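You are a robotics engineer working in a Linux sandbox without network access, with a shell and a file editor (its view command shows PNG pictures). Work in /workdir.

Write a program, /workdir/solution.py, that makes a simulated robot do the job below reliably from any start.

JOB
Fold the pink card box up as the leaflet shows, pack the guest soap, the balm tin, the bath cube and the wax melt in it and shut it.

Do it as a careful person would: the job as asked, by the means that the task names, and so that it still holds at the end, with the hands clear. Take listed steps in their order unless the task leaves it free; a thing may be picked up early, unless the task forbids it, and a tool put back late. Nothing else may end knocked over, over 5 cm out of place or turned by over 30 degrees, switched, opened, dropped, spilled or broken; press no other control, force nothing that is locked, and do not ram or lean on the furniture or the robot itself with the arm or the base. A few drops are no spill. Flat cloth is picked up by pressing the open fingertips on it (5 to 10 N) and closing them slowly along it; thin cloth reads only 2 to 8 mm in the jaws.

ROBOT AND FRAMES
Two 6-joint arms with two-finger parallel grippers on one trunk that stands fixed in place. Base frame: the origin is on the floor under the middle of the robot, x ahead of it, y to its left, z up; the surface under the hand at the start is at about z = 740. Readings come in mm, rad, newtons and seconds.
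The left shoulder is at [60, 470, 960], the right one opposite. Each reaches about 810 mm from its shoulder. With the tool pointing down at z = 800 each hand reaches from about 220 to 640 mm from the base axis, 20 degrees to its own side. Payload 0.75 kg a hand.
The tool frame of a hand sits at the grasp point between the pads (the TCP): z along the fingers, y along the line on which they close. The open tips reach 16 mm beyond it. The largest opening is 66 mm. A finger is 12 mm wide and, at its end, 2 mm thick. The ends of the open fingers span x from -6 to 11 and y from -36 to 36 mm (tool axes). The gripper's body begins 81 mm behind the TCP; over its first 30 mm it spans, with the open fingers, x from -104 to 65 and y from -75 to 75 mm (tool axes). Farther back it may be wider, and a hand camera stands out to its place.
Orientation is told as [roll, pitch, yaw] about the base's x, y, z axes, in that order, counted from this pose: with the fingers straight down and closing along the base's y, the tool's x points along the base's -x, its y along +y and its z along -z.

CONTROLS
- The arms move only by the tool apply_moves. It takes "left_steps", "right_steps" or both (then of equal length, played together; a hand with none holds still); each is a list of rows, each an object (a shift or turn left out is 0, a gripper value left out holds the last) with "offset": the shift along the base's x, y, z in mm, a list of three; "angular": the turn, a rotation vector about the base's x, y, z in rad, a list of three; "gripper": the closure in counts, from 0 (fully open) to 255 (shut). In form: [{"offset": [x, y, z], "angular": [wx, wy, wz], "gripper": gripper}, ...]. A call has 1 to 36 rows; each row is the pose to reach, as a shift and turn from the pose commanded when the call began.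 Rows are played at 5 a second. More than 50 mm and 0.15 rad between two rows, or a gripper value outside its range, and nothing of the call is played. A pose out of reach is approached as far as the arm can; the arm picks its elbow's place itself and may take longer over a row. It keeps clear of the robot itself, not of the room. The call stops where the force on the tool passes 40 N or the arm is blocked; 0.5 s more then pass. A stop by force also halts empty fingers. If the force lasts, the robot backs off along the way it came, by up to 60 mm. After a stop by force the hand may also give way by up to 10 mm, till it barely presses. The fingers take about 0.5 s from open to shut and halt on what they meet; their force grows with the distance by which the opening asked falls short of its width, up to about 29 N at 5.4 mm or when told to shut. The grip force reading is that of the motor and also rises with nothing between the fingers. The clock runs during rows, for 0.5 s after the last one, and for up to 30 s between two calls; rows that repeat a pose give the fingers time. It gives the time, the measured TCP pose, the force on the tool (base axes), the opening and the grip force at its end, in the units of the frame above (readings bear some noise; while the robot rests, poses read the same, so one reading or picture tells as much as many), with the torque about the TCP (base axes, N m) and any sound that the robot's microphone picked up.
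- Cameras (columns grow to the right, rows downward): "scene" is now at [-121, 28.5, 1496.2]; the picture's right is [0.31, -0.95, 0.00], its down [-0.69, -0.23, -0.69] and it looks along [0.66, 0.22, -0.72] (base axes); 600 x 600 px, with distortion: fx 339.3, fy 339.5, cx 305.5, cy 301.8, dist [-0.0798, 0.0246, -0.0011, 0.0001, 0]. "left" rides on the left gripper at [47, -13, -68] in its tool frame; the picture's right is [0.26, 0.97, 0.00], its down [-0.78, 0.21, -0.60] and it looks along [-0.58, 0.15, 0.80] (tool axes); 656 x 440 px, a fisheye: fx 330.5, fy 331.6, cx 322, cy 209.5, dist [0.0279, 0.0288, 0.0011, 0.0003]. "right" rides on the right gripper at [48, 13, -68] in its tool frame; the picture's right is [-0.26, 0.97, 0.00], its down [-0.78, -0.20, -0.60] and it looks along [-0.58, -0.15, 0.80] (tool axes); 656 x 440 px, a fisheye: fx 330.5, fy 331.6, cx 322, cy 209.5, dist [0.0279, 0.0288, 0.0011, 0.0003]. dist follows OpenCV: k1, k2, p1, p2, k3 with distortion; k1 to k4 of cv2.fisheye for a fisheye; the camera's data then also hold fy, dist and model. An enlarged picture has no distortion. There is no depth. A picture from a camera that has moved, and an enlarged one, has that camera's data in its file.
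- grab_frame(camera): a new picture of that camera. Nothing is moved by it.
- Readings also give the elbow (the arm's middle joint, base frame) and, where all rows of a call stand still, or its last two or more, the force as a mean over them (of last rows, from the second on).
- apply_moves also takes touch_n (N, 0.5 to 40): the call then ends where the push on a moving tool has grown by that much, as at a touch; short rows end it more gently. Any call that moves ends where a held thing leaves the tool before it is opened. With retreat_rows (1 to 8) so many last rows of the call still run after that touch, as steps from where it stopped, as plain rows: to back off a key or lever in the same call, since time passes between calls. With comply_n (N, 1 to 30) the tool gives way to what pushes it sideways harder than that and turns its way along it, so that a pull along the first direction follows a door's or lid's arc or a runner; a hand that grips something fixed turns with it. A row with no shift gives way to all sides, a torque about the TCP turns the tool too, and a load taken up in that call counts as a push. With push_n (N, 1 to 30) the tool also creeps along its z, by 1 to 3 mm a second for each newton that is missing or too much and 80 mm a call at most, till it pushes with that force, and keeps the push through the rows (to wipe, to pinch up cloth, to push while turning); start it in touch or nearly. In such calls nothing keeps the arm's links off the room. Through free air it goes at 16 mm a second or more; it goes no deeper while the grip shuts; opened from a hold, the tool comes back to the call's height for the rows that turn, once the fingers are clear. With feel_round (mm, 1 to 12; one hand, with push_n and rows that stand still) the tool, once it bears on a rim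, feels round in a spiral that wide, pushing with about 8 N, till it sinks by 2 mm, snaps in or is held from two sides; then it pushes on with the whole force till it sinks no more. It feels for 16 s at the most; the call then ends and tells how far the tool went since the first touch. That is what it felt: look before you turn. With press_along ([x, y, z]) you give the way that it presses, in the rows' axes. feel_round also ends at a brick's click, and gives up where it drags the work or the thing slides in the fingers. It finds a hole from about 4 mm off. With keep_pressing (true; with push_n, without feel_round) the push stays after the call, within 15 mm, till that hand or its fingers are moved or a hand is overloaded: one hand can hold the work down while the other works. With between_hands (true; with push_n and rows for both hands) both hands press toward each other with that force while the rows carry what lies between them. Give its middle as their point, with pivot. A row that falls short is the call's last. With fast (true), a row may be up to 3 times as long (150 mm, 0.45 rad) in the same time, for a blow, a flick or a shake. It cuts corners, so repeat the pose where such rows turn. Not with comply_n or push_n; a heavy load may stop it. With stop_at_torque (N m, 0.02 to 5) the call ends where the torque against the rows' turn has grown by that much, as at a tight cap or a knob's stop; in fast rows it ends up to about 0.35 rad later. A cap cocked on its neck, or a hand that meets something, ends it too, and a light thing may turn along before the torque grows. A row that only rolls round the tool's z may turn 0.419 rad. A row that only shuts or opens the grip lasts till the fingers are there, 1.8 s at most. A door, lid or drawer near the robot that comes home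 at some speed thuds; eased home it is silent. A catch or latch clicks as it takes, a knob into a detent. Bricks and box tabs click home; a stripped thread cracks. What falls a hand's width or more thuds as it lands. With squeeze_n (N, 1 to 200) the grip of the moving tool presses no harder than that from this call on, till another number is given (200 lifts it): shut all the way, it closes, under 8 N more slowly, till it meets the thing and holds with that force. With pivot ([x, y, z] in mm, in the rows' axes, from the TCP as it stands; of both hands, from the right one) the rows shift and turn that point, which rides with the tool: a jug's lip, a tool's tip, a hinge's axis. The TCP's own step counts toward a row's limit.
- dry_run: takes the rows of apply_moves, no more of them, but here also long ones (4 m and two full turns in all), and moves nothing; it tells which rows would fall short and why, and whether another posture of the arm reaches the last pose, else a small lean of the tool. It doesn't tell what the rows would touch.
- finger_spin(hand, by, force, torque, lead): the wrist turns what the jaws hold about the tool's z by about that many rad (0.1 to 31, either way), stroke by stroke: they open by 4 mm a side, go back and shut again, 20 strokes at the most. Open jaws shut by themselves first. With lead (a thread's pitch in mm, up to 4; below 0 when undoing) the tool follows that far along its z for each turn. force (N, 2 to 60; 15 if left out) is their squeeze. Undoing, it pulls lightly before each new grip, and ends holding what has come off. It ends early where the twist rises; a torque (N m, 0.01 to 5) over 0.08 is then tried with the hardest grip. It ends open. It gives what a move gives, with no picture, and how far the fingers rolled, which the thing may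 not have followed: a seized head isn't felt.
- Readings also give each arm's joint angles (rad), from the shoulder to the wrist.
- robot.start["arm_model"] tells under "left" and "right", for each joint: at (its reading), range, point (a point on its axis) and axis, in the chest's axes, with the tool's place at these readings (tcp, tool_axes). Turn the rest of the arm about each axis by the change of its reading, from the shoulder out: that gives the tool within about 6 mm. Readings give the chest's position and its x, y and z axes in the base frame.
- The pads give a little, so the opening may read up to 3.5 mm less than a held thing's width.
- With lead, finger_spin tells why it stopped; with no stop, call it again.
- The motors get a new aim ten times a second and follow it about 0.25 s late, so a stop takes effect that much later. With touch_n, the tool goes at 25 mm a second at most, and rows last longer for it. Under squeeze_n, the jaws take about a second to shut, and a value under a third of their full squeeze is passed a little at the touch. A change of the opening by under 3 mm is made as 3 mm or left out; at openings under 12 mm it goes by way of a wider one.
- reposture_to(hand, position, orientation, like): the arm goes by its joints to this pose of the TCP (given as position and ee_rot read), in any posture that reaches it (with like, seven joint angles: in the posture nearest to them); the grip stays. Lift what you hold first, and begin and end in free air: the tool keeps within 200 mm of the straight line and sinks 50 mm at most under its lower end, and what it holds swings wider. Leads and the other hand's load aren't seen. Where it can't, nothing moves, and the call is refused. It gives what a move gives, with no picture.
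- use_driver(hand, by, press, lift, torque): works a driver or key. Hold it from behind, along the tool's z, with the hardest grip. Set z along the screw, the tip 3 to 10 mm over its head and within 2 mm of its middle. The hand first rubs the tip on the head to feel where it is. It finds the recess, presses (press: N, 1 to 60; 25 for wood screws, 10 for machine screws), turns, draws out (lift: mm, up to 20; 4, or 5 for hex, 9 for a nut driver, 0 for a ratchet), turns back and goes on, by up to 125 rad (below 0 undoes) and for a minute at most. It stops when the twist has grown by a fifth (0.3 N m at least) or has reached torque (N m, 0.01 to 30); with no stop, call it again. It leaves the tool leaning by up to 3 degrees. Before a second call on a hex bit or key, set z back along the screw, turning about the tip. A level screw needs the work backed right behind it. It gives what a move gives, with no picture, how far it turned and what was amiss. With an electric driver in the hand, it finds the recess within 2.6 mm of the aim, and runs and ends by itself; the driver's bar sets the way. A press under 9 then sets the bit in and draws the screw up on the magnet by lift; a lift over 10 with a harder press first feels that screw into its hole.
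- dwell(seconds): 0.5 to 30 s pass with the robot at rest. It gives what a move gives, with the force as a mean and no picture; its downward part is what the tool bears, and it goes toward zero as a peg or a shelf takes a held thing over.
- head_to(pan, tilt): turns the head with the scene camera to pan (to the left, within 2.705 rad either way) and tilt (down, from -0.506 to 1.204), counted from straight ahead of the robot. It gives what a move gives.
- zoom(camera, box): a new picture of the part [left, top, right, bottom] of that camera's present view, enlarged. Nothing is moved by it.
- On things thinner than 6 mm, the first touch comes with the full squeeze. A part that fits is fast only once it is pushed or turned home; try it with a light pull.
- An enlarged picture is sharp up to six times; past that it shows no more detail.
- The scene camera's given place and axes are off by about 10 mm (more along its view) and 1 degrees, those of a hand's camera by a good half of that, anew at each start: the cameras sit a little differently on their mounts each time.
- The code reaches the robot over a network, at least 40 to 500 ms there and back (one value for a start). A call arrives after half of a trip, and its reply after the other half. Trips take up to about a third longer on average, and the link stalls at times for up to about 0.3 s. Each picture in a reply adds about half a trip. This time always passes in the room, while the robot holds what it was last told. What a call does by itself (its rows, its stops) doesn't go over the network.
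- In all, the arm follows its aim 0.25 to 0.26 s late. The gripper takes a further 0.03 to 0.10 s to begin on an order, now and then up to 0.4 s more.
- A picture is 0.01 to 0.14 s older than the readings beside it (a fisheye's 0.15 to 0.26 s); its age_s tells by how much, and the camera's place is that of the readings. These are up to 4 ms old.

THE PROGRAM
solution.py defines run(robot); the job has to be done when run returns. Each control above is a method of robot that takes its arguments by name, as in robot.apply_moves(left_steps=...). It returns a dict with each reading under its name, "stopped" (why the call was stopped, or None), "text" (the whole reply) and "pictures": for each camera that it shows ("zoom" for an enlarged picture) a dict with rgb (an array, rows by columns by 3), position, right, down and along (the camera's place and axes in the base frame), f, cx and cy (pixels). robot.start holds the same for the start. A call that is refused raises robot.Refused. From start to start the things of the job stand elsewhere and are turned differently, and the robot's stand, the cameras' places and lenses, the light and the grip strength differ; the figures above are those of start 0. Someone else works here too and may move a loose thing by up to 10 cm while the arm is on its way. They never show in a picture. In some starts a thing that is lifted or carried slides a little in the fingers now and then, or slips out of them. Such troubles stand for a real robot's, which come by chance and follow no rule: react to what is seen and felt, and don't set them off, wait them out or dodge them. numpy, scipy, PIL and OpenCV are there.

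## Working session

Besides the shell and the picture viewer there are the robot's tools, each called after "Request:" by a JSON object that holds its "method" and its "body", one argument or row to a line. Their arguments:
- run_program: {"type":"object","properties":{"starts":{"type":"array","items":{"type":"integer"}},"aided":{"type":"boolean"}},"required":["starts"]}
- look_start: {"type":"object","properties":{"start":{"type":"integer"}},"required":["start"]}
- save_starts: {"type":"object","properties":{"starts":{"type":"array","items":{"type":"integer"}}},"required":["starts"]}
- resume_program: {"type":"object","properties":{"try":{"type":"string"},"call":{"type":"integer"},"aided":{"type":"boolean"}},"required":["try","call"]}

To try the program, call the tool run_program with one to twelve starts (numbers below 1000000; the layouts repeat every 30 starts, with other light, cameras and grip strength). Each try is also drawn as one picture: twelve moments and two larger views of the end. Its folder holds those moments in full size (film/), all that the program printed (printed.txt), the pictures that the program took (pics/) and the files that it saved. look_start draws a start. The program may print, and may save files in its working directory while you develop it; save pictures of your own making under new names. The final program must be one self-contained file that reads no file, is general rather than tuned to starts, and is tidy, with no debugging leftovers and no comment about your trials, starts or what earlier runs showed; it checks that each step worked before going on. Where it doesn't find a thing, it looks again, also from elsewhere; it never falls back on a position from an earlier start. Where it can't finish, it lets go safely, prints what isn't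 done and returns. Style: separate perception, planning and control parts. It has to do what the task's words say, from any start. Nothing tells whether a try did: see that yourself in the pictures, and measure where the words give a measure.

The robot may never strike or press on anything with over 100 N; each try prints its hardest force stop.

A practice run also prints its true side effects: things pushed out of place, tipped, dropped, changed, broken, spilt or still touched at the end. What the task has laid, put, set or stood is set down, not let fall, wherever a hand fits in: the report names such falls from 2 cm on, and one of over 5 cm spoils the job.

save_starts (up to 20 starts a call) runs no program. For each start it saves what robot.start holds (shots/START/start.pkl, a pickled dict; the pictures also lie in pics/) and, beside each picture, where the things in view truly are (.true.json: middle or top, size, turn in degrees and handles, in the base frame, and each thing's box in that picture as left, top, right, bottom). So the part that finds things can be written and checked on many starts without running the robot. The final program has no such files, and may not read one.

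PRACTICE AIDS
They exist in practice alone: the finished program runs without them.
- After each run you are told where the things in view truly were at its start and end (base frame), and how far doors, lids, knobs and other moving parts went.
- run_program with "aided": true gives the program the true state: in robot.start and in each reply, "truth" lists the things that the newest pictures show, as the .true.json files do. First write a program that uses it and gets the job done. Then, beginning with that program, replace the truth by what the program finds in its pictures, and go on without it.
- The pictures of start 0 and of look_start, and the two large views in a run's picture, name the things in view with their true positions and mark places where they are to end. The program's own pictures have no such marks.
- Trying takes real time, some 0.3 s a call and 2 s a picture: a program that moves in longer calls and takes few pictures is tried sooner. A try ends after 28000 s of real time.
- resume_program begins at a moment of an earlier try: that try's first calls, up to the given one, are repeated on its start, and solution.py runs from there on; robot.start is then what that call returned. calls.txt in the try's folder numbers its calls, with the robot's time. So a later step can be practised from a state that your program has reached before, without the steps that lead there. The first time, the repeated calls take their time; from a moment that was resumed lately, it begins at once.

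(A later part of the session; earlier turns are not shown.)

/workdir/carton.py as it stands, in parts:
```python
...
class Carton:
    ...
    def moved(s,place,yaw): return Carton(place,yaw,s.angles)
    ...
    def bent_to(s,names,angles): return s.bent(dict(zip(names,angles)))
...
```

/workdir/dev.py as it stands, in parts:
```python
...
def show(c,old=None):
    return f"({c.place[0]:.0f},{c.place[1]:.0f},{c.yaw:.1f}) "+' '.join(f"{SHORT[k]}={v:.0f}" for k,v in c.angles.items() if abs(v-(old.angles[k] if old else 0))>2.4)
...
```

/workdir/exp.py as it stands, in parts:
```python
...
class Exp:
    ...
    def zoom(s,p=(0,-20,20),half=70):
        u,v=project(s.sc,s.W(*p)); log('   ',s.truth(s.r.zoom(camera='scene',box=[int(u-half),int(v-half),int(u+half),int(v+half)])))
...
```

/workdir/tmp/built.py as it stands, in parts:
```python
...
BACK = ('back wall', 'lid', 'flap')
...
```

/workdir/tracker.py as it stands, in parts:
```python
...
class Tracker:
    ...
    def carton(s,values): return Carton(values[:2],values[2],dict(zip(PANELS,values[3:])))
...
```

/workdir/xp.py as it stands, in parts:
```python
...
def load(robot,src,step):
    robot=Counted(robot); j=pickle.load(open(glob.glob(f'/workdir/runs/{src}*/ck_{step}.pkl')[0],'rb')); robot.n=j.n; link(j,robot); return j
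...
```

```bash
cd /workdir; cat core.py carton.py tracker.py; cat fake.py sheet.py
```

```text
from geo import *
'## Control: the arms, their errors and their softness'
JOINTS=[0,1,3,4,5,6]
CHEST=np.array([0,0,960.])
WORK_MIDDLE=np.array([400.,0,800])
'# For each joint: its trail from friction (rad), its sag under load (rad per N m) and its stiffness (N m per rad).'
TRAIL=np.array([4,10.6,7.6,1.2,1.4,4.8])*1e-3
SAG=np.array([0,2.6,2.7,15,11,0])*1e-3
STIFFNESS=np.array([250,265,227,60,120,20.])
class Chain:
    """The kinematics of an arm as its joints read."""
    def __init__(s,model):
        s.at=np.array(model['at'])[JOINTS]; s.limits=np.array(model['range'])[JOINTS]
        s.points=np.array(model['point'])[JOINTS]+CHEST; s.axes=np.array([unit(axis) for axis in np.array(model['axis'])[JOINTS]])
        s.tcp=np.array(model['tcp'])+CHEST; U,_,V=np.linalg.svd(np.array(model['tool_axes']).T); s.tool_axes=U@V
        tcp,_,points,axes=s.forward(np.zeros(6)); s.sign=np.sign(axes.sum(1)); s.shoulder=points[1]
        upper=points[2]-points[1]; s.upper=np.linalg.norm(upper); s.crook=np.arctan2(upper[0],upper[2])
        s.fore=np.linalg.norm(points[4]-points[2]); s.hand=np.linalg.norm(tcp-points[4])
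    def forward(s,q):
        """The tool's position and axes, and each joint's point and axis."""
        R=np.eye(3); shift=np.zeros(3); points=np.empty((6,3)); axes=np.empty((6,3))
        for i in range(6):
            points[i]=R@s.points[i]+shift; axes[i]=R@s.axes[i]
            R=R@turn(s.axes[i]*(q[i]-s.at[i])); shift=points[i]-R@s.points[i]
        return R@s.tcp+shift,R@s.tool_axes,points,axes
    def inverse(s,position,R):
        """Joint angles with the elbow up and the wrist bent down."""
        wrist=position-s.hand*R[:,2]-s.shoulder
        bend=np.arccos(np.clip((wrist@wrist-s.upper**2-s.fore**2)/(2*s.upper*s.fore),-1,1))
        rise=np.arctan2(np.hypot(*wrist[:2]),wrist[2])-np.arctan2(s.fore*np.sin(bend),s.upper+s.fore*np.cos(bend))
        waist=np.arctan2(wrist[1],wrist[0]); M=turn([0,-rise-bend,0])@turn([0,0,-waist])@R
        return s.sign*[waist,rise-s.crook,bend+s.crook,np.arctan2(M[1,2],M[0,2]),np.arccos(np.clip(M[2,2],-1,1)),np.arctan2(M[2,1],-M[2,0])]
    def room(s,q):
        """How far the joints are from a limit, a straight wrist or a stretched elbow."""
        return min(q[4]-0.15,q[2]-s.crook-0.15,*(s.limits[:,1]-q),*(q-s.limits[:,0]))
    def levers(s,q):
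        """Each joint's torque for each newton at the fingertips."""
        position,R,points,axes=s.forward(q)
        return np.cross(axes,position+TIP*R[:,2]-points)*1e-3
    def weight(s,q):
        """Each joint's torque from the weight of the links."""
        _,R,points,axes=s.forward(q); upper,fore=points[2]-points[1],points[4]-points[2]
        links=[(1,0.8,points[1]+0.69*upper),(2,0.32,points[2]+0.35*fore),(3,0.41,points[2]+0.84*fore),(5,0.715,points[4]+R@[-10,0,96])]
        return np.array([-9.81e-3*sum(mass*cross(axes[i],middle-points[i])[2] for last,mass,middle in links if last>=i) for i in range(6)])
    def command(s,q,force,heading=0):
        """The pose to command so that the joints, heading this way, come to q and the tips push with this force."""
        return s.forward(q+TRAIL*heading-SAG*s.weight(q)+s.levers(q)@force/STIFFNESS)[:2]
class Arm:
    """One arm, aimed at true poses.

    Its errors are those of the six joints, the camera's mount and its base, with turns in hundredths of a rad."""
    def __init__(s,name,start):
        s.name=name; s.chain=Chain(start['arm_model'][name]); s.errors=np.zeros(18); s.update(start)
        s.aim=s.q; s.heading=np.zeros(6); s.lessons=0; s.opening=OPEN; s.sent=(s.read[0]+8*UP,DOWNWARD)
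    def update(s,reply):
        roll,pitch,yaw=reply[s.name+'_ee_rot']
        s.read=np.array(reply[s.name+'_position']),turn([0,0,yaw])@turn([0,pitch,0])@turn([roll,0,0])@DOWNWARD
        s.width=reply[s.name+'_width']; rounded=np.array(reply[s.name+'_joint angles'])[JOINTS]; q=s.chain.inverse(*s.read)
        s.q=q if np.abs(q-rounded).max()<0.01 else rounded
    def true_pose(s,q,errors=None):
        errors=s.errors if errors is None else errors
        position,R=s.chain.forward(q+errors[:6]/100)[:2]; base=turn(errors[12:15]/100)
        return base@(position-WORK_MIDDLE)+WORK_MIDDLE+errors[15:],base@R
    def goal(s): return (*s.true_pose(s.aim),s.opening)
    def lag(s): return np.linalg.norm(s.true_pose(s.q)[0]-s.goal()[0])
    def joints_for(s,pose):
        base=turn(s.errors[12:15]/100).T
        return s.chain.inverse(base@(pose[0]-s.errors[15:]-WORK_MIDDLE)+WORK_MIDDLE,base@pose[1])-s.errors[:6]/100
    def room_at(s,pose): return s.chain.room(s.joints_for(pose))
    def camera(s,picture,q,errors=None):
        """The true axes and position of the camera that took this picture."""
        errors=s.errors if errors is None else errors
        read_position,read_R=s.chain.forward(q)[:2]; position,R=s.true_pose(q,errors)
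        axes=read_R.T@np.array([picture[key] for key in ('right','down','along')]).T
        return R@turn(errors[6:9]/100)@axes,position+R@(read_R.T@(picture['position']-read_position)+errors[9:12])
    def command_for(s,q,force):
        s.heading=np.clip(s.heading+(q-s.aim)/0.002,-1,1); s.aim=q
        return s.chain.command(q,force,s.heading)
    def force_to_close_in(s):
        """The added force at the fingertips that would take up the present lag."""
        levers=s.chain.levers(s.aim)
        return np.linalg.solve(levers.T@(levers/STIFFNESS[:,None]),levers.T@(s.aim-s.q))
    def learn(s):
        """In free air, what is left of the lag is a bias of the commands."""
        wanted,reached=s.chain.forward(s.aim),s.chain.forward(s.q); s.lessons+=1; gain=max(1/s.lessons,0.15)
        s.sent=s.sent[0]+gain*(reached[0]-wanted[0]),turn(gain*turn_vector(reached[1]@wanted[1].T))@s.sent[1]
    def start_over(s,where_read):
        s.aim=s.q; s.lessons=0; s.sent=s.read if where_read else s.command_for(s.q,np.zeros(3))
def rows_between(first,last,shift,angle):
    turned=np.linalg.norm(turn_vector(last[1]@first[1].T))
    return max(1,int(np.ceil(max(np.linalg.norm(last[0]-first[0])/shift,turned/angle))))
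class Motion:
    """Moves both arms; a move that is stopped or out of reach raises a Setback."""
    def __init__(s,robot):
        s.robot=robot; s.arms={hand:Arm(hand,robot.start) for hand in HANDS}; s.heard=''
    def joints(s,hand,pose):
        q=s.arms[hand].joints_for(pose)
        if s.arms[hand].chain.room(q)<-0.04: raise Setback(f'the {hand} hand cannot reach')
        return q
    def go(s,**goals):
        """Through free air, straight in the joints."""
        ways={hand:s.joints(hand,goal)-s.arms[hand].aim for hand,goal in goals.items()}
        rows=int(max(np.abs(way/[.08,.08,.1,.14,.14,.14]).max() for way in ways.values()))+2
        s.play({hand:[(s.arms[hand].aim+way*t,goals[hand][2],np.zeros(3)) for t in [*shares(rows),1]] for hand,way in ways.items()})
        for hand in goals: s.arms[hand].learn()
    def move(s,step=30,wait=0,force=None,**options):
        """Along straight lines through each hand's poses, with one force for a hand or one for each pose."""
        paths={hand:options.pop(hand) for hand in HANDS if hand in options}
        tracks={hand:[] for hand in paths}; last={hand:s.arms[hand].goal() for hand in paths}
        for i in range(max(map(len,paths.values()))):
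            poses={hand:path[min(i,len(path)-1)] for hand,path in paths.items()}
            rows=max(rows_between(last[hand],poses[hand],step,0.12) for hand in paths)
            for hand in paths:
                loads=np.reshape((force or {}).get(hand,np.zeros(3)),(-1,3)); before,load=loads[np.clip([i-1,i],0,len(loads)-1)]
                for t in shares(rows):
                    pose=between(last[hand],poses[hand],t); tracks[hand].append((s.joints(hand,pose),pose[2],before+(load-before)*t))
            last=poses
        s.play({hand:track+track[-1:]*wait for hand,track in tracks.items()},**options)
    def persist(s,**move):
        """A move that is taken up again, straight toward its end, if it is stopped."""
        for _ in range(4):
            try: return s.move(**move)
            except Setback:
                move={**move,**{hand:move[hand][-1:] for hand in HANDS if hand in move}}
                move['force']={hand:np.reshape(loads,(-1,3))[-1] for hand,loads in move.get('force',{}).items()}
        s.move(**move)
    def insist(s,hand,pose,load,most):
        """Pushes toward the pose, as much harder as the arm lags."""
        for _ in range(2):
            load=load+0.7*s.arms[hand].force_to_close_in(); load=load*min(1,most/np.linalg.norm(load))
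            s.move(**{hand:[pose]},force={hand:load})
    def play(s,tracks,**options):
        """Sends tracks of joint angles, opening and force as rows."""
        rows={hand:[] for hand in tracks}; last={hand:(*s.arms[hand].sent,s.arms[hand].opening) for hand in tracks}
        for states in zip(*tracks.values()):
            poses={hand:(*s.arms[hand].command_for(q,force),opening) for hand,(q,opening,force) in zip(tracks,states)}
            count=max(rows_between(last[hand],poses[hand],49,0.148) for hand in tracks)
            for hand in tracks: rows[hand]+=[between(last[hand],poses[hand],t) for t in shares(count)]
            last=poses
        while any(rows.values()):
            steps={}
            for hand in tracks:
                arm=s.arms[hand]; batch,rows[hand]=rows[hand][:36],rows[hand][36:]
                steps[hand+'_steps']=[{'offset':(position-arm.sent[0]).tolist(),'angular':turn_vector(R@arm.sent[1].T).tolist(),'gripper':int(round(255*(1-opening/OPEN)))} for position,R,opening in batch]
                arm.sent,arm.opening=batch[-1][:2],batch[-1][2]
            reply=s.robot.apply_moves(**steps,**options); s.heard+=''.join(line for line in reply['text'].split('\n') if line.startswith('heard'))
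            for arm in s.arms.values(): arm.update(reply)
            short='out of reach' in reply['text']
            if short or reply['stopped']:
                for hand in tracks if short else HANDS: s.arms[hand].start_over(where_read=not short)
                raise OutOfReach('a pose was out of reach') if short else Setback(reply['stopped'])
from geo import *
'## The things of the job'
"# The carton's frame lies in the middle of its base: x toward the far side, y toward the front wall."
HALF_CARD=1.4
def mirrored(points): return [(-x,y) for x,y in points[::-1]]
def symmetric(points): return points+mirrored(points)
def panels():
    """Each panel's parent, a point of its crease, the way out from it and its outline, in the flat blank."""
    table={'base':(None,(0,-132.6),(0,1),symmetric([(96.5,-81.5),(96.5,81.5)])),
     'front wall':('base',(0,81.5),(0,1),symmetric([(97.5,81.5),(97.5,132.5)])),
     'wall top':('front wall',(0,132.5),(0,1),symmetric([(94,132.5),(93.7,139.5)])),
     'inner wall':('wall top',(0,139.5),(0,1),symmetric([(93.7,139.5),(92,188.3),(71,188.3),(69,191.2),(37,191.2),(35,188.3)])),
     'back wall':('base',(0,-81.5),(0,-1),symmetric([(96.5,-132.6),(96.5,-81.5)])),
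     'lid':('back wall',(0,-132.6),(0,-1),symmetric([(92,-285.7),(92,-132.6)])),
     'flap':('lid',(0,-285.7),(0,-1),symmetric([(76.5,-327.6),(87,-285.7)]))}
    for end,sign,flip in (('far',1,list),('near',-1,mirrored)):
        side=end+' side'
        table[side]=('base',(96.5*sign,0),(sign,0),flip([(96.5,-78.2),(147.7,-78.2),(147.7,78.2),(96.5,78.2)]))
        table[end+' front ear']=(side,(123*sign,78.2),(0,1),flip([(99.5,78.2),(146,78.2),(146,118.5),(136.5,138),(99.5,138)]))
        table[end+' back ear']=(side,(123*sign,-78.2),(0,-1),flip([(99.5,-136),(136,-136),(146,-116),(146,-78.2),(99.5,-78.2)]))
        table[end+' wing']=('lid',(92*sign,-224),(sign,0),flip([(92,-278),(135.5,-262),(135.5,-186),(123,-163),(112,-149),(102,-141.5),(92,-139)]))
    return table
PANELS=panels()
FRONT=('front wall','wall top','inner wall')
LOCKED={'front wall':90,'wall top':80,'inner wall':100}
CORNERS=('near side','far side','near front ear','far front ear')
BACK=('back wall','lid','flap')
SHUT={'back wall':88,'lid':92,'flap':88}
SPRUNG_OPEN=[{'back wall':47,'lid':lid,'flap':55} for lid in (30,42,54)]
TRAY=(300,130)
TRAY_FLOOR=746.
TREATS={'guest soap':(60,40,22),'balm tin':(42,42,19),'bath cube':(38,38,24),'wax melt':(50,36,18)}
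def on_panel(name,out,along=0):
    """A place on a panel, measured from its crease."""
    _,point,way,_=PANELS[name]
    return [point[0]+out*way[0]-along*way[1],point[1]+out*way[1]+along*way[0],0]
def top_of(name):
    length,width,_=TREATS[name]
    if name=='balm tin': return np.array([(cos(a),sin(a)) for a in range(0,360,20)])*width/2
    return rectangle(length,width)
class Carton:
    """Where the carton lies and how far each crease is bent.

    The base's own angle lifts the front about the lid's crease."""
    def __init__(s,place,yaw,angles=None):
        s.place=np.array(place[:2],float); s.yaw=yaw; s.angles=angles or dict.fromkeys(PANELS,0.)
        s.frames={None:(spin(yaw),np.array([*s.place,TABLE+HALF_CARD]))}
        s.axes,s.centre=s.frame('base')
    def moved(s,place,yaw): return Carton(place,yaw,s.angles)
    def bent(s,angles): return Carton(s.place,s.yaw,{**s.angles,**angles})
    def bent_to(s,names,angles): return s.bent(dict(zip(names,angles)))
    def tilted(s,angle): return s.bent({'base':angle})
    def angles_of(s,names): return tuple(s.angles[name] for name in names)
    def toward(s,other,share): return s.moved(s.place+share*(other.place-s.place),s.yaw+share*wrap(other.yaw-s.yaw))
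    def is_near(s,other,distance,angle): return np.linalg.norm(s.place-other.place)<distance and abs(wrap(s.yaw-other.yaw))<angle
    def frame(s,name):
        """The turn and shift that take a panel from the flat blank to where it is."""
        if name not in s.frames:
            parent,point,out,_=PANELS[name]; R,shift=s.frame(parent)
            point=np.array([*point,0.]); fold=spin(s.angles[name],(out[1],-out[0],0))
            s.frames[name]=R@fold,shift+R@(point-fold@point)
        return s.frames[name]
    def at(s,name,points):
        R,shift=s.frame(name)
        return np.asarray(points,float)@R.T+shift
    def local(s,name,points):
        R,shift=s.frame(name)
        return (points-shift)@R
    def normal(s,name):
        """Out of the panel's inner face."""
        return s.frame(name)[0][:,2]
    def faces(s,eye):
        """The corners of each panel's face that is turned to the eye."""
        return [s.at(name,[(x,y,side) for x,y in outline]) for name,(*_,outline) in PANELS.items() for side in [np.sign(s.local(name,eye)[2])*HALF_CARD]]
    def distance(s,points):
        """From each point to the nearest panel, taken as a rectangle."""
        nearest=np.inf
        for name,(*_,outline) in PANELS.items():
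            local=s.local(name,points); local[...,:2]-=np.clip(local[...,:2],np.min(outline,0),np.max(outline,0))
            nearest=np.minimum(nearest,(local*local).sum(-1))
        return np.sqrt(nearest)-HALF_CARD
    def surface(s,names=tuple(PANELS)[1:]):
        """Points all over these panels."""
        points=[]
        for name in names:
            outline=np.float32(PANELS[name][3]); grid=product(*[sweep(a,b,10) for a,b in zip(outline.min(0),outline.max(0))])
            points.append(s.at(name,[(x,y,0) for x,y in grid if cv2.pointPolygonTest(outline,(float(x),float(y)),True)>-0.1]))
        return np.vstack(points)
    def raised_parts(s):
        points=s.surface()
        return points[points[:,2]>TABLE+9]
'## Perception: the carton as it is being folded'
def panel_rims():
    """Points on the panels' rims in the flat blank, the ways outward and along at each, and its panel's number."""
    parts=[]
    for number,(*_,outline) in enumerate(PANELS.values()):
        points,along=along_lines(outline+outline[:1],5); sense=np.sign(cv2.contourArea(np.float32(outline),True))
        parts.append((points,sense*np.cross(along,UP),along,np.full(len(points),number)))
    return [np.concatenate(part) for part in zip(*parts)]
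RIM,RIM_OUTWARD,RIM_ALONG,RIM_PANEL=panel_rims()
def panel_map():
    """The number of the panel at each half millimetre of the flat blank, or -1."""
    numbers=np.full((1400,1400),-1,np.int16)
    for number,(*_,outline) in enumerate(PANELS.values()): cv2.fillPoly(numbers,[np.int32(np.round(2*np.array(outline)[:,::-1]+700))],number)
    return numbers
PANEL_MAP=panel_map()
def panel_at(places): return PANEL_MAP[tuple(np.moveaxis(np.clip(2*places[...,:2]+700.5,0,1399).astype(int),-1,0))]
RIM_IS_CUT=panel_at(RIM+1.2*RIM_OUTWARD)<0
def stacked_frames(carton): return [np.array(part) for part in zip(*map(carton.frame,PANELS))]
def placed(carton,points,numbers):
    turns,shifts=stacked_frames(carton)
    return np.einsum('nij,nj->ni',turns[numbers],points)+shifts[numbers]
class Rims:
    """The parts of the panels' rims that a view must show: against the room, or as cut edges against other card."""
    def __init__(s,view,carton):
        turns,shifts=stacked_frames(carton); eyes=np.einsum('pi,pij->pj',view.position-shifts,turns)
        rays=placed(carton,RIM+3*RIM_OUTWARD,RIM_PANEL)-view.position; lengths=np.linalg.norm(rays,axis=1); rays=rays/lengths[:,None]@turns
        reaches=-eyes[:,2:]/rays[...,2]; hits=eyes[:,None]+reaches[...,None]*rays; rays=rays[RIM_PANEL,np.arange(len(RIM))]
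        behind=np.where(panel_at(hits)==np.arange(len(PANELS))[:,None],reaches,np.inf).min(0)-lengths; outer=np.isinf(behind)
        over_slot=(abs(abs(hits[0,:,0])-53.5)<25)&(abs(hits[0,:,1]-75)<8)
        shown=outer|(RIM_IS_CUT&(behind>8)&((rays*RIM_OUTWARD).sum(1)<-0.5)&~over_slot)
        '# A cut edge is pink up to the face that is in sight, and a crease is round.'
        to_face=np.outer(outer*np.sign(eyes[RIM_PANEL,2]),UP); aside=np.cross(rays,RIM_ALONG); aside*=np.sign((aside*RIM_OUTWARD).sum(1))[:,None]
        s.points=(RIM+HALF_CARD*np.where(RIM_IS_CUT[:,None],to_face,aside))[shown]; s.panels,s.outer=RIM_PANEL[shown],outer[shown]
        ways=[np.einsum('nij,nj->ni',turns[s.panels],way[shown]) for way in (RIM_OUTWARD,RIM_ALONG)]
        s.pixels,s.normals=rim_in_view(view,None,placed(carton,s.points,s.panels),*ways)
class Tracker:
    """Fits the carton's place and creases to a view, starting from what is expected of them.

    Loose creases have been moved and come with the range that they may be in; fixed ones cannot move."""
    def __init__(s,view,expected,loose,fixed):
        s.view,s.loose,s.fixed=view,loose,fixed; s.prior=s.values(expected)
        s.spread=np.array([20,20,6]+[15 if name in loose else 0.05 if name in fixed else 2.5 for name in PANELS])
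        s.on_table=np.array([False]*3+[parent=='base' for parent,*_ in PANELS.values()])
    def values(s,carton): return np.array([*carton.place,carton.yaw,*carton.angles_of(PANELS)])
    def carton(s,values): return Carton(values[:2],values[2],dict(zip(PANELS,values[3:])))
    def score(s,values):
        """Counts the pink that the carton covers and the rims that are seen, against unexpected angles."""
        carton=s.carton(values); rims=Rims(s.view,carton); mask=np.zeros(s.view.card.shape,np.uint8)
        for face in carton.faces(s.view.position): cv2.fillPoly(mask,[np.int32(16*s.view.project(face))],1,shift=4)
        profiles=sample(s.view.colour,rims.pixels+np.multiply.outer([-4,-1.5,0,1.5,4],rims.normals))
        drop=np.where(rims.outer,profiles[0]-profiles[4],profiles[[0,4]].min(0)-profiles[1:4].min(0))
        seen=(np.clip(drop/16,0,1)-0.4)@sample(s.view.clear,rims.pixels)
        return cv2.sumElems(s.view.card*mask)[0]/80+seen-np.log1p(((values-s.prior)/s.spread)[3:]**2).sum()*1.5
    def refine(s,values,reaches):
        """Draws the rims to where the pink ends, and notes how well each panel fits."""
        for reach in reaches:
            rims=Rims(s.view,s.carton(values)); found,drop,clear=find_rim(s.view,rims.pixels,rims.normals,reach,~rims.outer)
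            def misses(values): return ((s.view.project(placed(s.carton(values),rims.points,rims.panels))-found)*rims.normals).sum(1)
            miss=misses(values); slopes=np.array([(misses(values+step)-miss)/0.01 for step in 0.01*np.eye(len(values))]).T
            scale=max(1,reach/4); step=np.zeros(len(values))
            for _ in range(8):
                weights=clear*np.clip(drop/4-0.5,0,1)/(1+((miss+slopes@step)/scale)**2)/(2*scale)**2
                pull=1/(s.spread**2+0.3*(values+step-s.prior)**2); table=50*(s.on_table&(values+step<0))
                information=slopes.T*weights@slopes+np.diag(pull+table)
                step=np.linalg.solve(information,pull*(s.prior-values)-table*values-slopes.T*weights@miss)
            values=values+step
        fitting=clear&(drop>2.5)&(np.abs(miss+slopes@step)<2); s.doubt=dict(zip(PANELS,np.sqrt(np.diag(np.linalg.inv(information)))[3:]))
        s.astray=np.bincount(rims.panels,clear-2.*fitting,len(PANELS)); s.share=(fitting&rims.outer).sum()/max(60,(clear&rims.outer).sum())
        return values
    def rescan(s,values):
        """Tries other angles for the creases that have been moved and for the panels that fit badly."""
        moved=np.array([0,0,0]+[name in s.loose for name in PANELS])
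        if moved.sum()>1: values=max([values]+[np.where(moved,share*s.prior,values) for share in np.linspace(0,1,21)],key=s.score)
        for number,name in enumerate(PANELS):
            if name in s.loose or (name not in s.fixed and s.astray[number]>4):
                step=np.eye(len(values))[3+number]; long_lever=name in ('base',*BACK[:2])
                first,last=np.maximum(s.loose.get(name,values@step+(-40,40)),-2 if long_lever else -60)
                values=max([values]+[values+(angle-values@step)*step for angle in sweep(first,last,2 if long_lever else 4)],key=s.score)
        return values
    def fit(s,start):
        values=s.refine(s.values(start),(10,6,4))
        for _ in range(2):
            scanned=s.rescan(values); settled=np.abs(scanned-values).max()<2; values=s.refine(scanned,(4,3) if settled else (8,5,4,3))
            if settled: break
        return s.carton(values)
# offline dry run with a perfectly tracking arm (checks reach and typos):  fake.py LAYOUT...
import sys,pickle,os; sys.path.insert(0,'/workdir')
import dev,job,geo
from dev import *
from core import *
from scipy.spatial.transform import Rotation as Rot
class Fake:
    fake=1; wall=0
    class Refused(Exception): pass
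    def __init__(s,n):
        s.start=pickle.load(open(f'/workdir/shots/{n}/start.pkl','rb')); s.r=dict(s.start,text='',stopped=None,time_s=0)
        s.a={h:Arm(h,s.start) for h in HANDS}; s.cmd={h:s.a[h].sent for h in HANDS}; s.soft=0
    def apply_moves(s,**k):
        s.soft=k.get('squeeze_n',s.soft)
        for h in HANDS:
            if h+'_steps' not in k: continue
            p0,R0=s.cmd[h]; a=s.a[h]; row=k[h+'_steps'][-1]; p,R=p0+row['offset'],turn(row['angular'])@R0; a.q=a.chain.inverse(p,R)
            assert all(0<=r['gripper']<=255 for r in k[h+'_steps'])
            s.cmd[h]=(p,R); a.q=a.q+SAG*a.chain.weight(a.q); q=np.zeros(7); q[JOINTS]=a.q; p,R=a.chain.forward(a.q)[:2]
            s.r[h+'_joint angles']=q; s.r[h+'_position']=p; s.r[h+'_ee_rot']=Rot.from_matrix(R@DOWNWARD.T).as_euler('xyz'); s.r[h+'_width']=max(38 if s.soft==16 else 8.5 if Fake.wall and h=='left' else 2,66*(1-row['gripper']/255)); n=len(k[h+'_steps'])
        s.r['time_s']=round(s.r['time_s']+.2*n+.8,1)
        return dict(s.r,text='heard: click, click' if s.soft==9 else '')
    def dwell(s,**k): return dict(s.r)
ROLL=Job.roll_front; Arm.lag=lambda s:0
def layout(n):
    import json
    st=pickle.load(open(f'/workdir/shots/{n}/start.pkl','rb')); L=pickle.load(open('/workdir/tmp/layouts2.pkl','rb')); return L[n]
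def S1(yaw,xmin,dx,dy,dyaw,room):
    ahead,left,_=Carton((0,0),yaw).surface().max(0)
    return Carton((dx+min(max(room.edge+100,xmin),room.leaflet-ahead-4),dy+min(-40,room.tray_right-left-9)),yaw+dyaw)
def dry(n,last=int(os.environ.get('LAST',99))):
    blank,room,treats=layout(n%30); real=sorted(glob.glob(f'/workdir/runs/*_start{n}/ck_1.pkl'))[-1:] if n>=30 else []; errors={}
    if real:
        old=pickle.load(open(real[0],'rb')); blank,room=old.carton,old.eyes.room; errors={h:a.errors for h,a in old.arms.items()}
    def survey(s): [setattr(s.arms[h],'errors',e) for h,e in errors.items()]; s.park(*HANDS); s.carton=blank; s.eyes.room=room; s.plan.obstacles=room.obstacles; s.eyes.treats=dict(treats); [s.plan.tour(h,blank) for h in HANDS]
    Fake.wall=0
    if os.environ.get('S2'): x,y,th=eval(os.environ['S2']); job.back_station=lambda room:Carton((x,min(y,room.tray_right-150)),th)
    def roll(s): Fake.wall=1; return ROLL(s)
    if os.environ.get('S1'): job.front_station=partial(S1,*eval(os.environ['S1']))
    Job.roll_front=roll; Job.survey=survey; DevEyes.find_treats=lambda s,c:0; DevEyes.spot_treats=lambda *a,**k:1
    geo._log=None; dev.run(Fake(n%30),last=last)
if __name__=='__main__':
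    for n in map(int,sys.argv[1:]):
        os.makedirs(f'/workdir/tmp/f{n}',exist_ok=True); os.chdir(f'/workdir/tmp/f{n}'); t=time.time()
        try: dry(n)
        except Exception: traceback.print_exc()
        step=0; out=[]
        for l in open('log.txt'):
            w=l.split()
            if w[0]=='==': step=w[1]; T=w[-1]
            elif w[0]=='plan' and int(w[-1])<int(os.environ.get('M',8)): out.append(f'{step}{w[1][0]}:{w[-1]}')
            elif w[0]=='!!': out.append(f"{step}:{' '.join(w[1:])}".replace('SETBACK the ','').replace(' hand has',''))
        print(n,'T',T,'cpu %.0f'%(time.time()-t),' | '.join(dict.fromkeys(out)),flush=True)
import sys,glob,os,numpy as np,cv2
from PIL import Image
run,cols,S=sys.argv[1],int(sys.argv[2]),int(sys.argv[3]); fs=[glob.glob(f'/workdir/runs/{run}/pics/{int(n):03d}_*.png')[0] for n in sys.argv[4:]]
W=np.zeros((((len(fs)+cols-1)//cols)*S,cols*S,3),np.uint8)
for i,f in enumerate(fs):
    im=np.array(Image.open(f).convert('RGB')); k=S/max(im.shape[:2]); im=cv2.resize(im,None,fx=k,fy=k,interpolation=cv2.INTER_AREA); cv2.putText(im,os.path.basename(f)[:-4],(3,16),0,.6,(255,255,0),2)
    W[i//cols*S:i//cols*S+im.shape[0],i%cols*S:i%cols*S+im.shape[1]]=im
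Image.fromarray(W).save('/workdir/tmp/a.png')
```

```bash
cd /workdir; cat runs/116_start224/printed.txt; tail -45 runs/116_start224/calls.txt | cut -c1-150; ls runs/116_start224/pics | tail -20; ls runs/117_start224/*.pkl; cat dev.py
```

```text
Not done: folding the back wall and lid, and all that comes after it.
271 712.7 s apply_moves
272 718.9 s apply_moves
273 719.2 s grab_frame
274 721.5 s apply_moves
275 724.3 s apply_moves
276 725.8 s apply_moves
277 729.4 s apply_moves
278 730.9 s apply_moves
279 732.3 s apply_moves
280 734.4 s apply_moves
281 737.5 s apply_moves
282 738.8 s apply_moves
283 739.1 s grab_frame
284 741.4 s apply_moves
285 744.3 s apply_moves
286 745.7 s apply_moves
287 748.1 s apply_moves
288 749.6 s apply_moves
289 751.0 s apply_moves
290 753.1 s apply_moves
291 757.6 s apply_moves
292 757.9 s zoom
293 758.5 s zoom
294 762.7 s apply_moves
295 764.4 s apply_moves
296 766.2 s apply_moves
297 767.8 s apply_moves
298 768.2 s zoom
299 769.3 s zoom
300 772.6 s apply_moves
301 774.3 s apply_moves
302 776.1 s apply_moves
303 777.8 s apply_moves
304 778.1 s zoom
305 779.3 s zoom
306 782.5 s apply_moves
307 784.2 s apply_moves
308 786.0 s apply_moves
309 787.7 s apply_moves
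310 788.0 s zoom
311 789.1 s zoom
312 792.1 s apply_moves
313 793.8 s apply_moves
314 795.6 s apply_moves
315 797.3 s apply_moves
319_left.json
319_left.png
330_left.json
330_left.png
339_zoom.json
339_zoom.png
340_zoom.json
340_zoom.png
345_zoom.json
345_zoom.png
346_zoom.json
346_zoom.png
352_zoom.json
352_zoom.png
353_zoom.json
353_zoom.png
358_zoom.json
358_zoom.png
359_zoom.json
359_zoom.png
runs/117_start224/ck_0.pkl
runs/117_start224/ck_1.pkl
runs/117_start224/ck_10.pkl
runs/117_start224/ck_11.pkl
runs/117_start224/ck_12.pkl
runs/117_start224/ck_13.pkl
runs/117_start224/ck_14.pkl
runs/117_start224/ck_15.pkl
runs/117_start224/ck_16.pkl
runs/117_start224/ck_17.pkl
runs/117_start224/ck_18.pkl
runs/117_start224/ck_19.pkl
runs/117_start224/ck_2.pkl
runs/117_start224/ck_20.pkl
runs/117_start224/ck_21.pkl
runs/117_start224/ck_22.pkl
runs/117_start224/ck_3.pkl
runs/117_start224/ck_4.pkl
runs/117_start224/ck_5.pkl
runs/117_start224/ck_6.pkl
runs/117_start224/ck_7.pkl
runs/117_start224/ck_8.pkl
runs/117_start224/ck_9.pkl
runs/117_start224/looks.pkl
# dev only: call counting, checkpoints, truth
import pickle,os,glob,time,traceback
import job,vision
from job import *
NAMES={'right side':'near side','left side':'far side','right front ear':'near front ear','left front ear':'far front ear','right back ear':'near back ear','left back ear':'far back ear','right lid wing':'near wing','left lid wing':'far wing','lid flap':'flap'}
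SHORT={'base':'tilt','front wall':'F','wall top':'T','inner wall':'I','back wall':'B','lid':'L','flap':'P',**{k:''.join(w[0] for w in k.split()) for k in PANELS if k[:3] in('far','nea')}}
PIVOT={'near wing':(-92.1,-209.3),'far wing':(92.1,-209.3)}
class Counted:
    def __init__(s,robot,n=0): s.robot=robot; s.n=n; s.start=robot.start; s.Refused=robot.Refused; s.truth=None; s.time=0; s.high={}; s.forces={}
    def __getattr__(s,k):
        f=getattr(s.robot,k)
        def g(**kw):
            s.n+=1; r=f(**kw); s.time=r.get('time_s',s.time)
            if k in('zoom','grab_frame'): s.truth=r.get('truth')
            if k=='apply_moves' and 'left_contact_force' in r:
                s.forces={h:np.array(r[h+'_contact_force']) for h in HANDS}
                for h,f_ in s.forces.items():
                    size=np.linalg.norm(f_)
                    if size>31 and abs(size-s.high.get(h,0))>2: log(f'  F{s.n}{h[0]}={size:.0f}'); s.high[h]=size
                    if size<25: s.high[h]=0
            for l in r['text'].split('\n'):
                if k=='apply_moves' and not l.startswith(('left_','right_','time_s','chest','head pan','stops so far')) and 'joints allow' not in l and l: log('  text:',l[:200])
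            return r
        return g
def from_truth(truth,old):
    """-> carton, names seen"""
    ang=dict(old.angles); P=[];Q=[]
    T={NAMES.get(t['name'][14:],t['name'][14:]):t for t in truth if t['name'].startswith('pink card box')}
    for k,t in T.items():
        if 'now' in t: ang[k]=t['now']
    c=Carton((0,0),0,{**ang,'base':0})
    for k,t in T.items():
        if k=='': P.append(c.centre); Q.append(t['centre'])
        elif 'pivot' in t and (PANELS[k][0]=='base' or PANELS[k][0] in T): P.append(c.at(PANELS[k][0],[*PIVOT.get(k,PANELS[k][1]),0])); Q.append(t['pivot'])
    if len(P)<4: return old.bent(ang),set(T)
    P=np.array(P,float)-c.centre;Q=np.array(Q,float); U,_,V=np.linalg.svd((Q-Q.mean(0)).T@(P-P.mean(0))); R=U@np.diag([1,1,np.linalg.det(U@V)])@V
    t=Q.mean(0)-R@P.mean(0); yaw=np.degrees(np.arctan2(R[1,0],R[0,0])); tilt=np.degrees(np.arcsin(R[2,1])); tilt=tilt if tilt>3.5 else 0
    c=Carton((0,0),yaw,{**ang,'base':tilt}); c=c.moved(t[:2]-c.centre[:2],yaw); c.lift=t[2]-c.centre[2]
    return c,set(T)
def show(c,old=None):
    return f"({c.place[0]:.0f},{c.place[1]:.0f},{c.yaw:.1f}) "+' '.join(f"{SHORT[k]}={v:.0f}" for k,v in c.angles.items() if abs(v-(old.angles[k] if old else 0))>2.4)
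def differ(a,b,seen=()):
    d=a.place-b.place; dy=wrap(a.yaw-b.yaw)
    return (f"d({d[0]:.1f},{d[1]:.1f},{dy:.1f}) " if np.abs(d).max()>1.5 or abs(dy)>.7 else '')+' '.join(f"{SHORT[k]}{v-b.angles[k]:+.0f}" for k,v in a.angles.items() if (k in seen or k=='base') and abs(v-b.angles[k])>(3.5 if k in('lid','base') else 6))
class Sure:
    doubt=dict.fromkeys(PANELS,0); share=1
class DevEyes(Eyes):
    use_truth=False; gauge=None; last=None; true=None
    def close_view(s,*a):
        s.view=Eyes.close_view(s,*a); return s.view
    def settle(s,*a):
        c=Eyes.settle(s,*a); r=s.room
        log('  room edge',r.edge,'leaflet',r.leaflet,'tray',r.tray,r.tray_yaw,'right %.0f'%r.tray_right,show(c))
        if s.robot.truth: s.gauge=(from_truth(s.robot.truth,c)[0],c); s.true=c; log('  gauge',differ(*s.gauge))
        return c
    def truly(s,expected):
        a,b=s.gauge; t,seen=from_truth(s.robot.truth,s.true.bent({k:expected.angles[k] for k in expected.angles if s.last is None or expected.angles[k]!=s.last.angles[k]}))
        s.true=t if len(seen)<3 else t.moved(b.place+spin(b.yaw-a.yaw)[:2,:2]@(t.place-a.place),t.yaw+b.yaw-a.yaw); return s.true,seen
    def track(s,expected,loose,shapes=()):
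        if not hasattr(s,'fixed'): s.fixed={'base'}
        if type(s.robot.robot).__name__=='Fake': s.tracker=Sure(); return expected.bent({k:expected.angles[k]-4 for k in BACK[:2] if k in loose and 24<expected.angles[k]<28})
        t0=time.time()
        c=Eyes.track(s,expected,loose,shapes); note=('q%.2f'%s.tracker.share if s.tracker.share<.9 else '')+''.join(f' {SHORT[k]}~' for k in loose if s.tracker.doubt[k]>6 and len(loose)<9 and k not in FRONT)
        view=s.view; t=seen=None
        if s.robot.truth and s.gauge: t,seen=s.truly(expected)
        with open('looks.pkl','ab') as f: pickle.dump(dict(n=s.robot.n,picture={k:v for k,v in view.picture.items() if k!='rgb'},camera=view.camera,expected=expected,loose=dict(loose),fixed=set(s.fixed),true=t,seen=seen,got=c,hands={h:(*a.true_pose(a.q),a.width) for h,a in s.arms.items()}),f)
        log('   ',s.robot.n,show(c,s.last),('ERR '+differ(c,t,seen) if t and differ(c,t,seen) else ''),note); s.last=c
        return c
def spy(s):
    if s.eyes.gauge: s.robot_.zoom(camera='scene',box=[200,220,420,440]); log('      spy',show(s.eyes.truly(s.carton)[0],s.carton),[(a.true_pose(a.q)[0]-a.goal()[0]).round() for a in s.arms.values()],*s.robot_.forces.values(),' '.join(f"{t['name'][14:]}={t['now']:.0f}" for t in s.robot_.truth if t['name'][14:] in(('back wall','lid','lid flap') if s.carton.angles['front wall']>80 else FRONT)))
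job.Eyes=DevEyes
def link(j,robot): j.eyes.room and j.eyes.room.__dict__.setdefault('span',(j.eyes.room.obstacles[0,1],j.eyes.room.obstacles[j.eyes.room.obstacles[:,2]==TABLE][:,1].max())); j.plan.__dict__.setdefault('latest',{}); j.plan.__dict__.setdefault('refused',Counter()); j.robot_=j.motion.robot=j.eyes.robot=robot
def run(robot,first=0,last=99,src=None,truth=False,spying=False):
    robot=Counted(robot); DevEyes.use_truth=truth
    if spying: job.spy=spy
    if isinstance(src,dict): n=int(os.getcwd().split('start')[-1]); run_,first=src[n]; src=f'{run_}_start{n}'
    if src:
        j=pickle.load(open(glob.glob(f'/workdir/runs/{src}*/ck_{first}.pkl')[0],'rb')); robot.n=j.n
        if isinstance(j.holding,set): j.holding={h:[(0,-55),(0,-45)] for h in j.holding}; j.station=(front_station(j.eyes.room),j.slide_blank)
    else: j=Job(robot)
    for i,step in enumerate([*j.steps(),None] if 0 else each(j)):
        if i<first: continue
        j.n=robot.n; link(j,None); j.eyes.view=j.eyes.tracker=None; pickle.dump(j,open(f'ck_{i}.pkl','wb')); link(j,robot)
        log('==',i,'call',robot.n,'t',robot.time)
        if i==last or step is None: break
        try: step()
        except Unfinished as e: log('!! UNFINISHED',e); j.get_clear(); break
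        except Exception: log(traceback.format_exc()); raise
def each(j):
    yield from j.steps()
    yield None
```

```bash
cd /workdir; python3 sheet.py 116_start217 4 400 $(ls runs/116_start217/pics | grep zoom.png | cut -c1-3 | sed -n '4,23p'); ls runs/116_start217/pics | grep png | tr '\n' ' '
```

```text
000_left.png 000_right.png 000_scene.png 004_scene.png 005_zoom.png 009_left.png 012_left.png 014_left.png 018_left.png 020_left.png 023_left.png 029_left.png 034_right.png 037_right.png 040_right.png 043_right.png 046_right.png 050_right.png 053_zoom.png 060_zoom.png 066_zoom.png 071_zoom.png 080_zoom.png 088_zoom.png 097_zoom.png 106_zoom.png 112_zoom.png 117_zoom.png 123_zoom.png 129_zoom.png 133_zoom.png 141_zoom.png 148_zoom.png 157_zoom.png 163_zoom.png 171_zoom.png 
```

View /workdir/tmp/a.png

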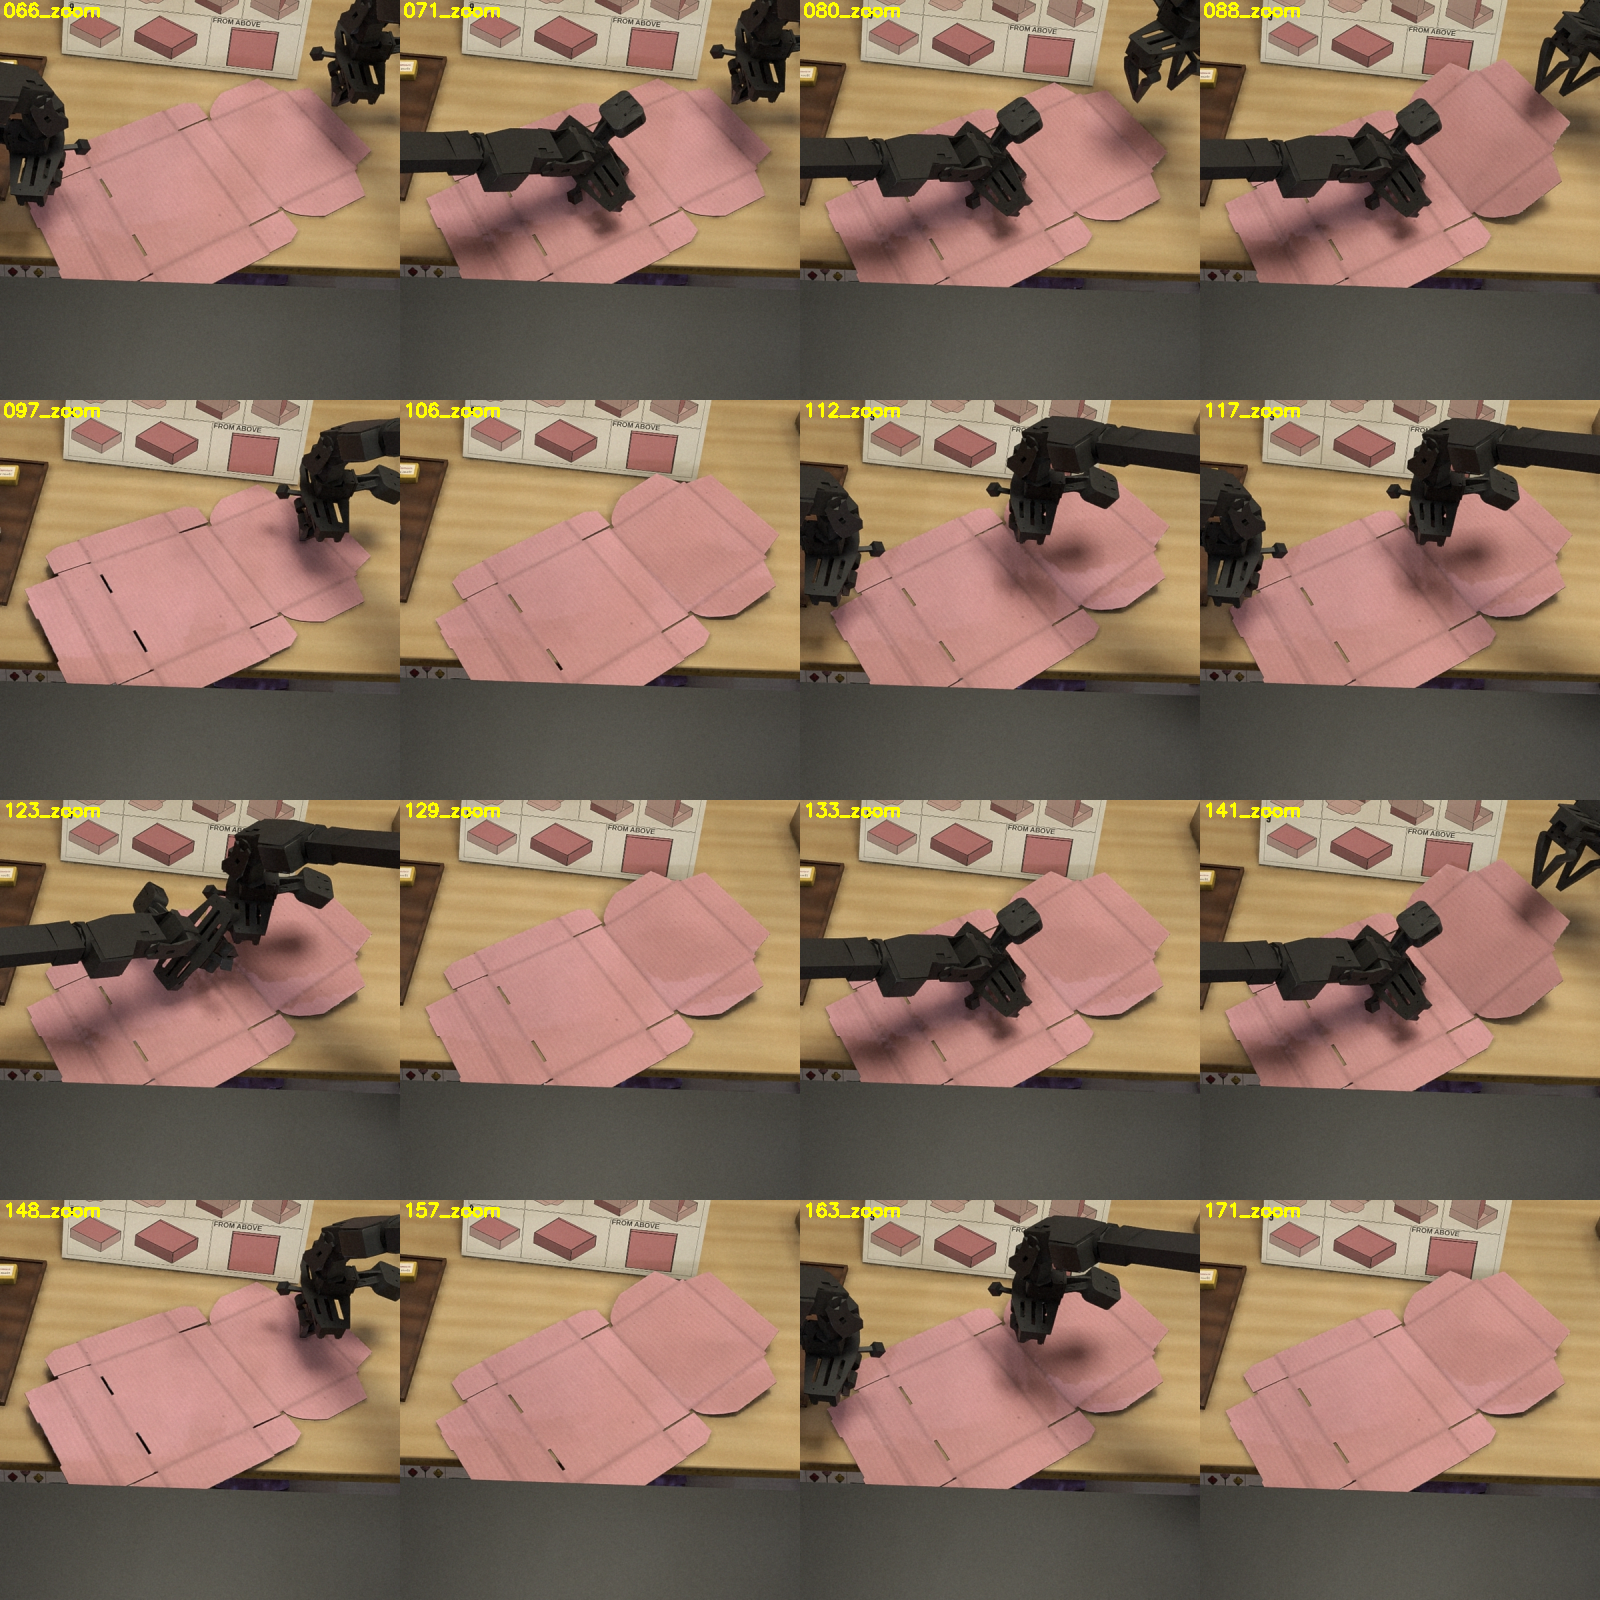

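```bash
cd /workdir; ls runs/116_start217 runs/116_start217/film; sed -n '70,82p;114,124p' runs/116_start217/calls.txt; cat sel.sh; cat > solution.py <<'E'
import numpy as np
def run(robot):
    r=robot.start
    for h in ('left','right'): print(h,r[h+'_position'],r[h+'_ee_rot'],r[h+'_width'],r[h+'_contact_force'])
    z=robot.zoom(camera='scene',box=[240,250,400,410]); robot.grab_frame(camera='left'); robot.grab_frame(camera='right')
    for t in z.get('truth',[]):
        if t['name'].startswith('pink'): print({k:v for k,v in t.items() if k in('name','centre','now','pivot','turn')})
E
cat > /tmp/t224.py <<'E'
import sys,pickle; sys.path.insert(0,'/workdir')
import dev,geo
from dev import *
j=pickle.load(open('/workdir/runs/117_start224/ck_21.pkl','rb')); print(show(j.carton))
import os; os.chdir('/workdir/tmp')
for place,yaw in (((408,-7),-24),((411,-1),-22)):
  for B,L,P in ((25,14,46),(28,20,55),(28,20,110),(25,14,110),(20,10,46)):
    c=j.carton.moved(place,yaw).bent_to(BACK,(B,L,P)); out=[]
    for f in (j.plan.tuck,j.plan.swing):
        try: f(c); out.append('ok')
        except Setback as e: out.append(str(e))
    print(place,B,L,P,out)
E
python3 /tmp/t224.py; tail -20 tmp/log.txt; python3 sheet.py 116_start224 4 400 339 340 345 346 352 353 358 359; cp tmp/a.png tmp/b.png
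```

```text
runs/116_start217:
calls.txt
film
film.png
pics
printed.txt
solution.py

runs/116_start217/film:
00_0s.png
01_16s.png
02_44s.png
03_70s.png
04_96s.png
05_118s.png
06_156s.png
07_184s.png
08_241s.png
09_290s.png
10_360s.png
11_404s.png
70 202.1 s apply_moves
71 205.4 s apply_moves
72 205.8 s zoom
73 210.7 s apply_moves
74 213.0 s apply_moves
75 215.6 s apply_moves
76 217.6 s apply_moves
77 221.7 s apply_moves
78 223.5 s apply_moves
79 228.2 s apply_moves
80 228.5 s zoom
81 241.4 s apply_moves
82 243.2 s apply_moves
114 318.9 s apply_moves
115 322.1 s apply_moves
116 322.5 s zoom
117 327.4 s apply_moves
118 329.6 s apply_moves
119 332.3 s apply_moves
120 334.1 s apply_moves
121 338.2 s apply_moves
122 340.5 s apply_moves
123 345.2 s apply_moves
124 345.6 s zoom
# sel.sh first last src truth spying
echo "import sys; sys.path.insert(0,'/workdir'); import dev
def run(robot): dev.run(robot,first=${1:-0},last=${2:-99},src=${3:-None},truth=${4:-False},spying=${5:-False})" > /workdir/solution.py
(408,-1,-23.2) F=90 T=80 I=100 B=26 L=12 P=110 fs=90 ffe=90 fbe=85 fw=93 ns=90 nfe=90 nbe=85 nw=88
(408, -7) 25 14 46 ['ok', 'ok']
(408, -7) 28 20 55 ['ok', 'ok']
(408, -7) 28 20 110 ['ok', 'ok']
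(408, -7) 25 14 110 ['ok', 'ok']
(408, -7) 20 10 46 ['ok', 'the right hand has no room']
(411, -1) 25 14 46 ['ok', 'ok']
(411, -1) 28 20 55 ['ok', 'ok']
(411, -1) 28 20 110 ['ok', 'ok']
(411, -1) 25 14 110 ['ok', 'ok']
(411, -1) 20 10 46 ['ok', 'the right hand has no room']
  plan left (0, -1) margin 30
  plan right (-15, 300) margin 30
  plan left (0, -1) margin 30
  plan right (-15, 270) margin 25
  plan left (0, -1) margin 30
  plan right (-15, 270) margin 25
  plan left (0, -1) margin 30
  plan right (-15, 300) margin 30
  plan left (0, -1) margin 30
  plan left (0, -1) margin 30
  plan right (-15, 300) margin 30
  plan left (0, -1) margin 30
  plan right (-15, 270) margin 30
  plan left (0, -1) margin 30
  plan right (-15, 270) margin 30
  plan left (0, -1) margin 30
  plan right (-15, 300) margin 30
  plan left (0, -1) margin 30
```

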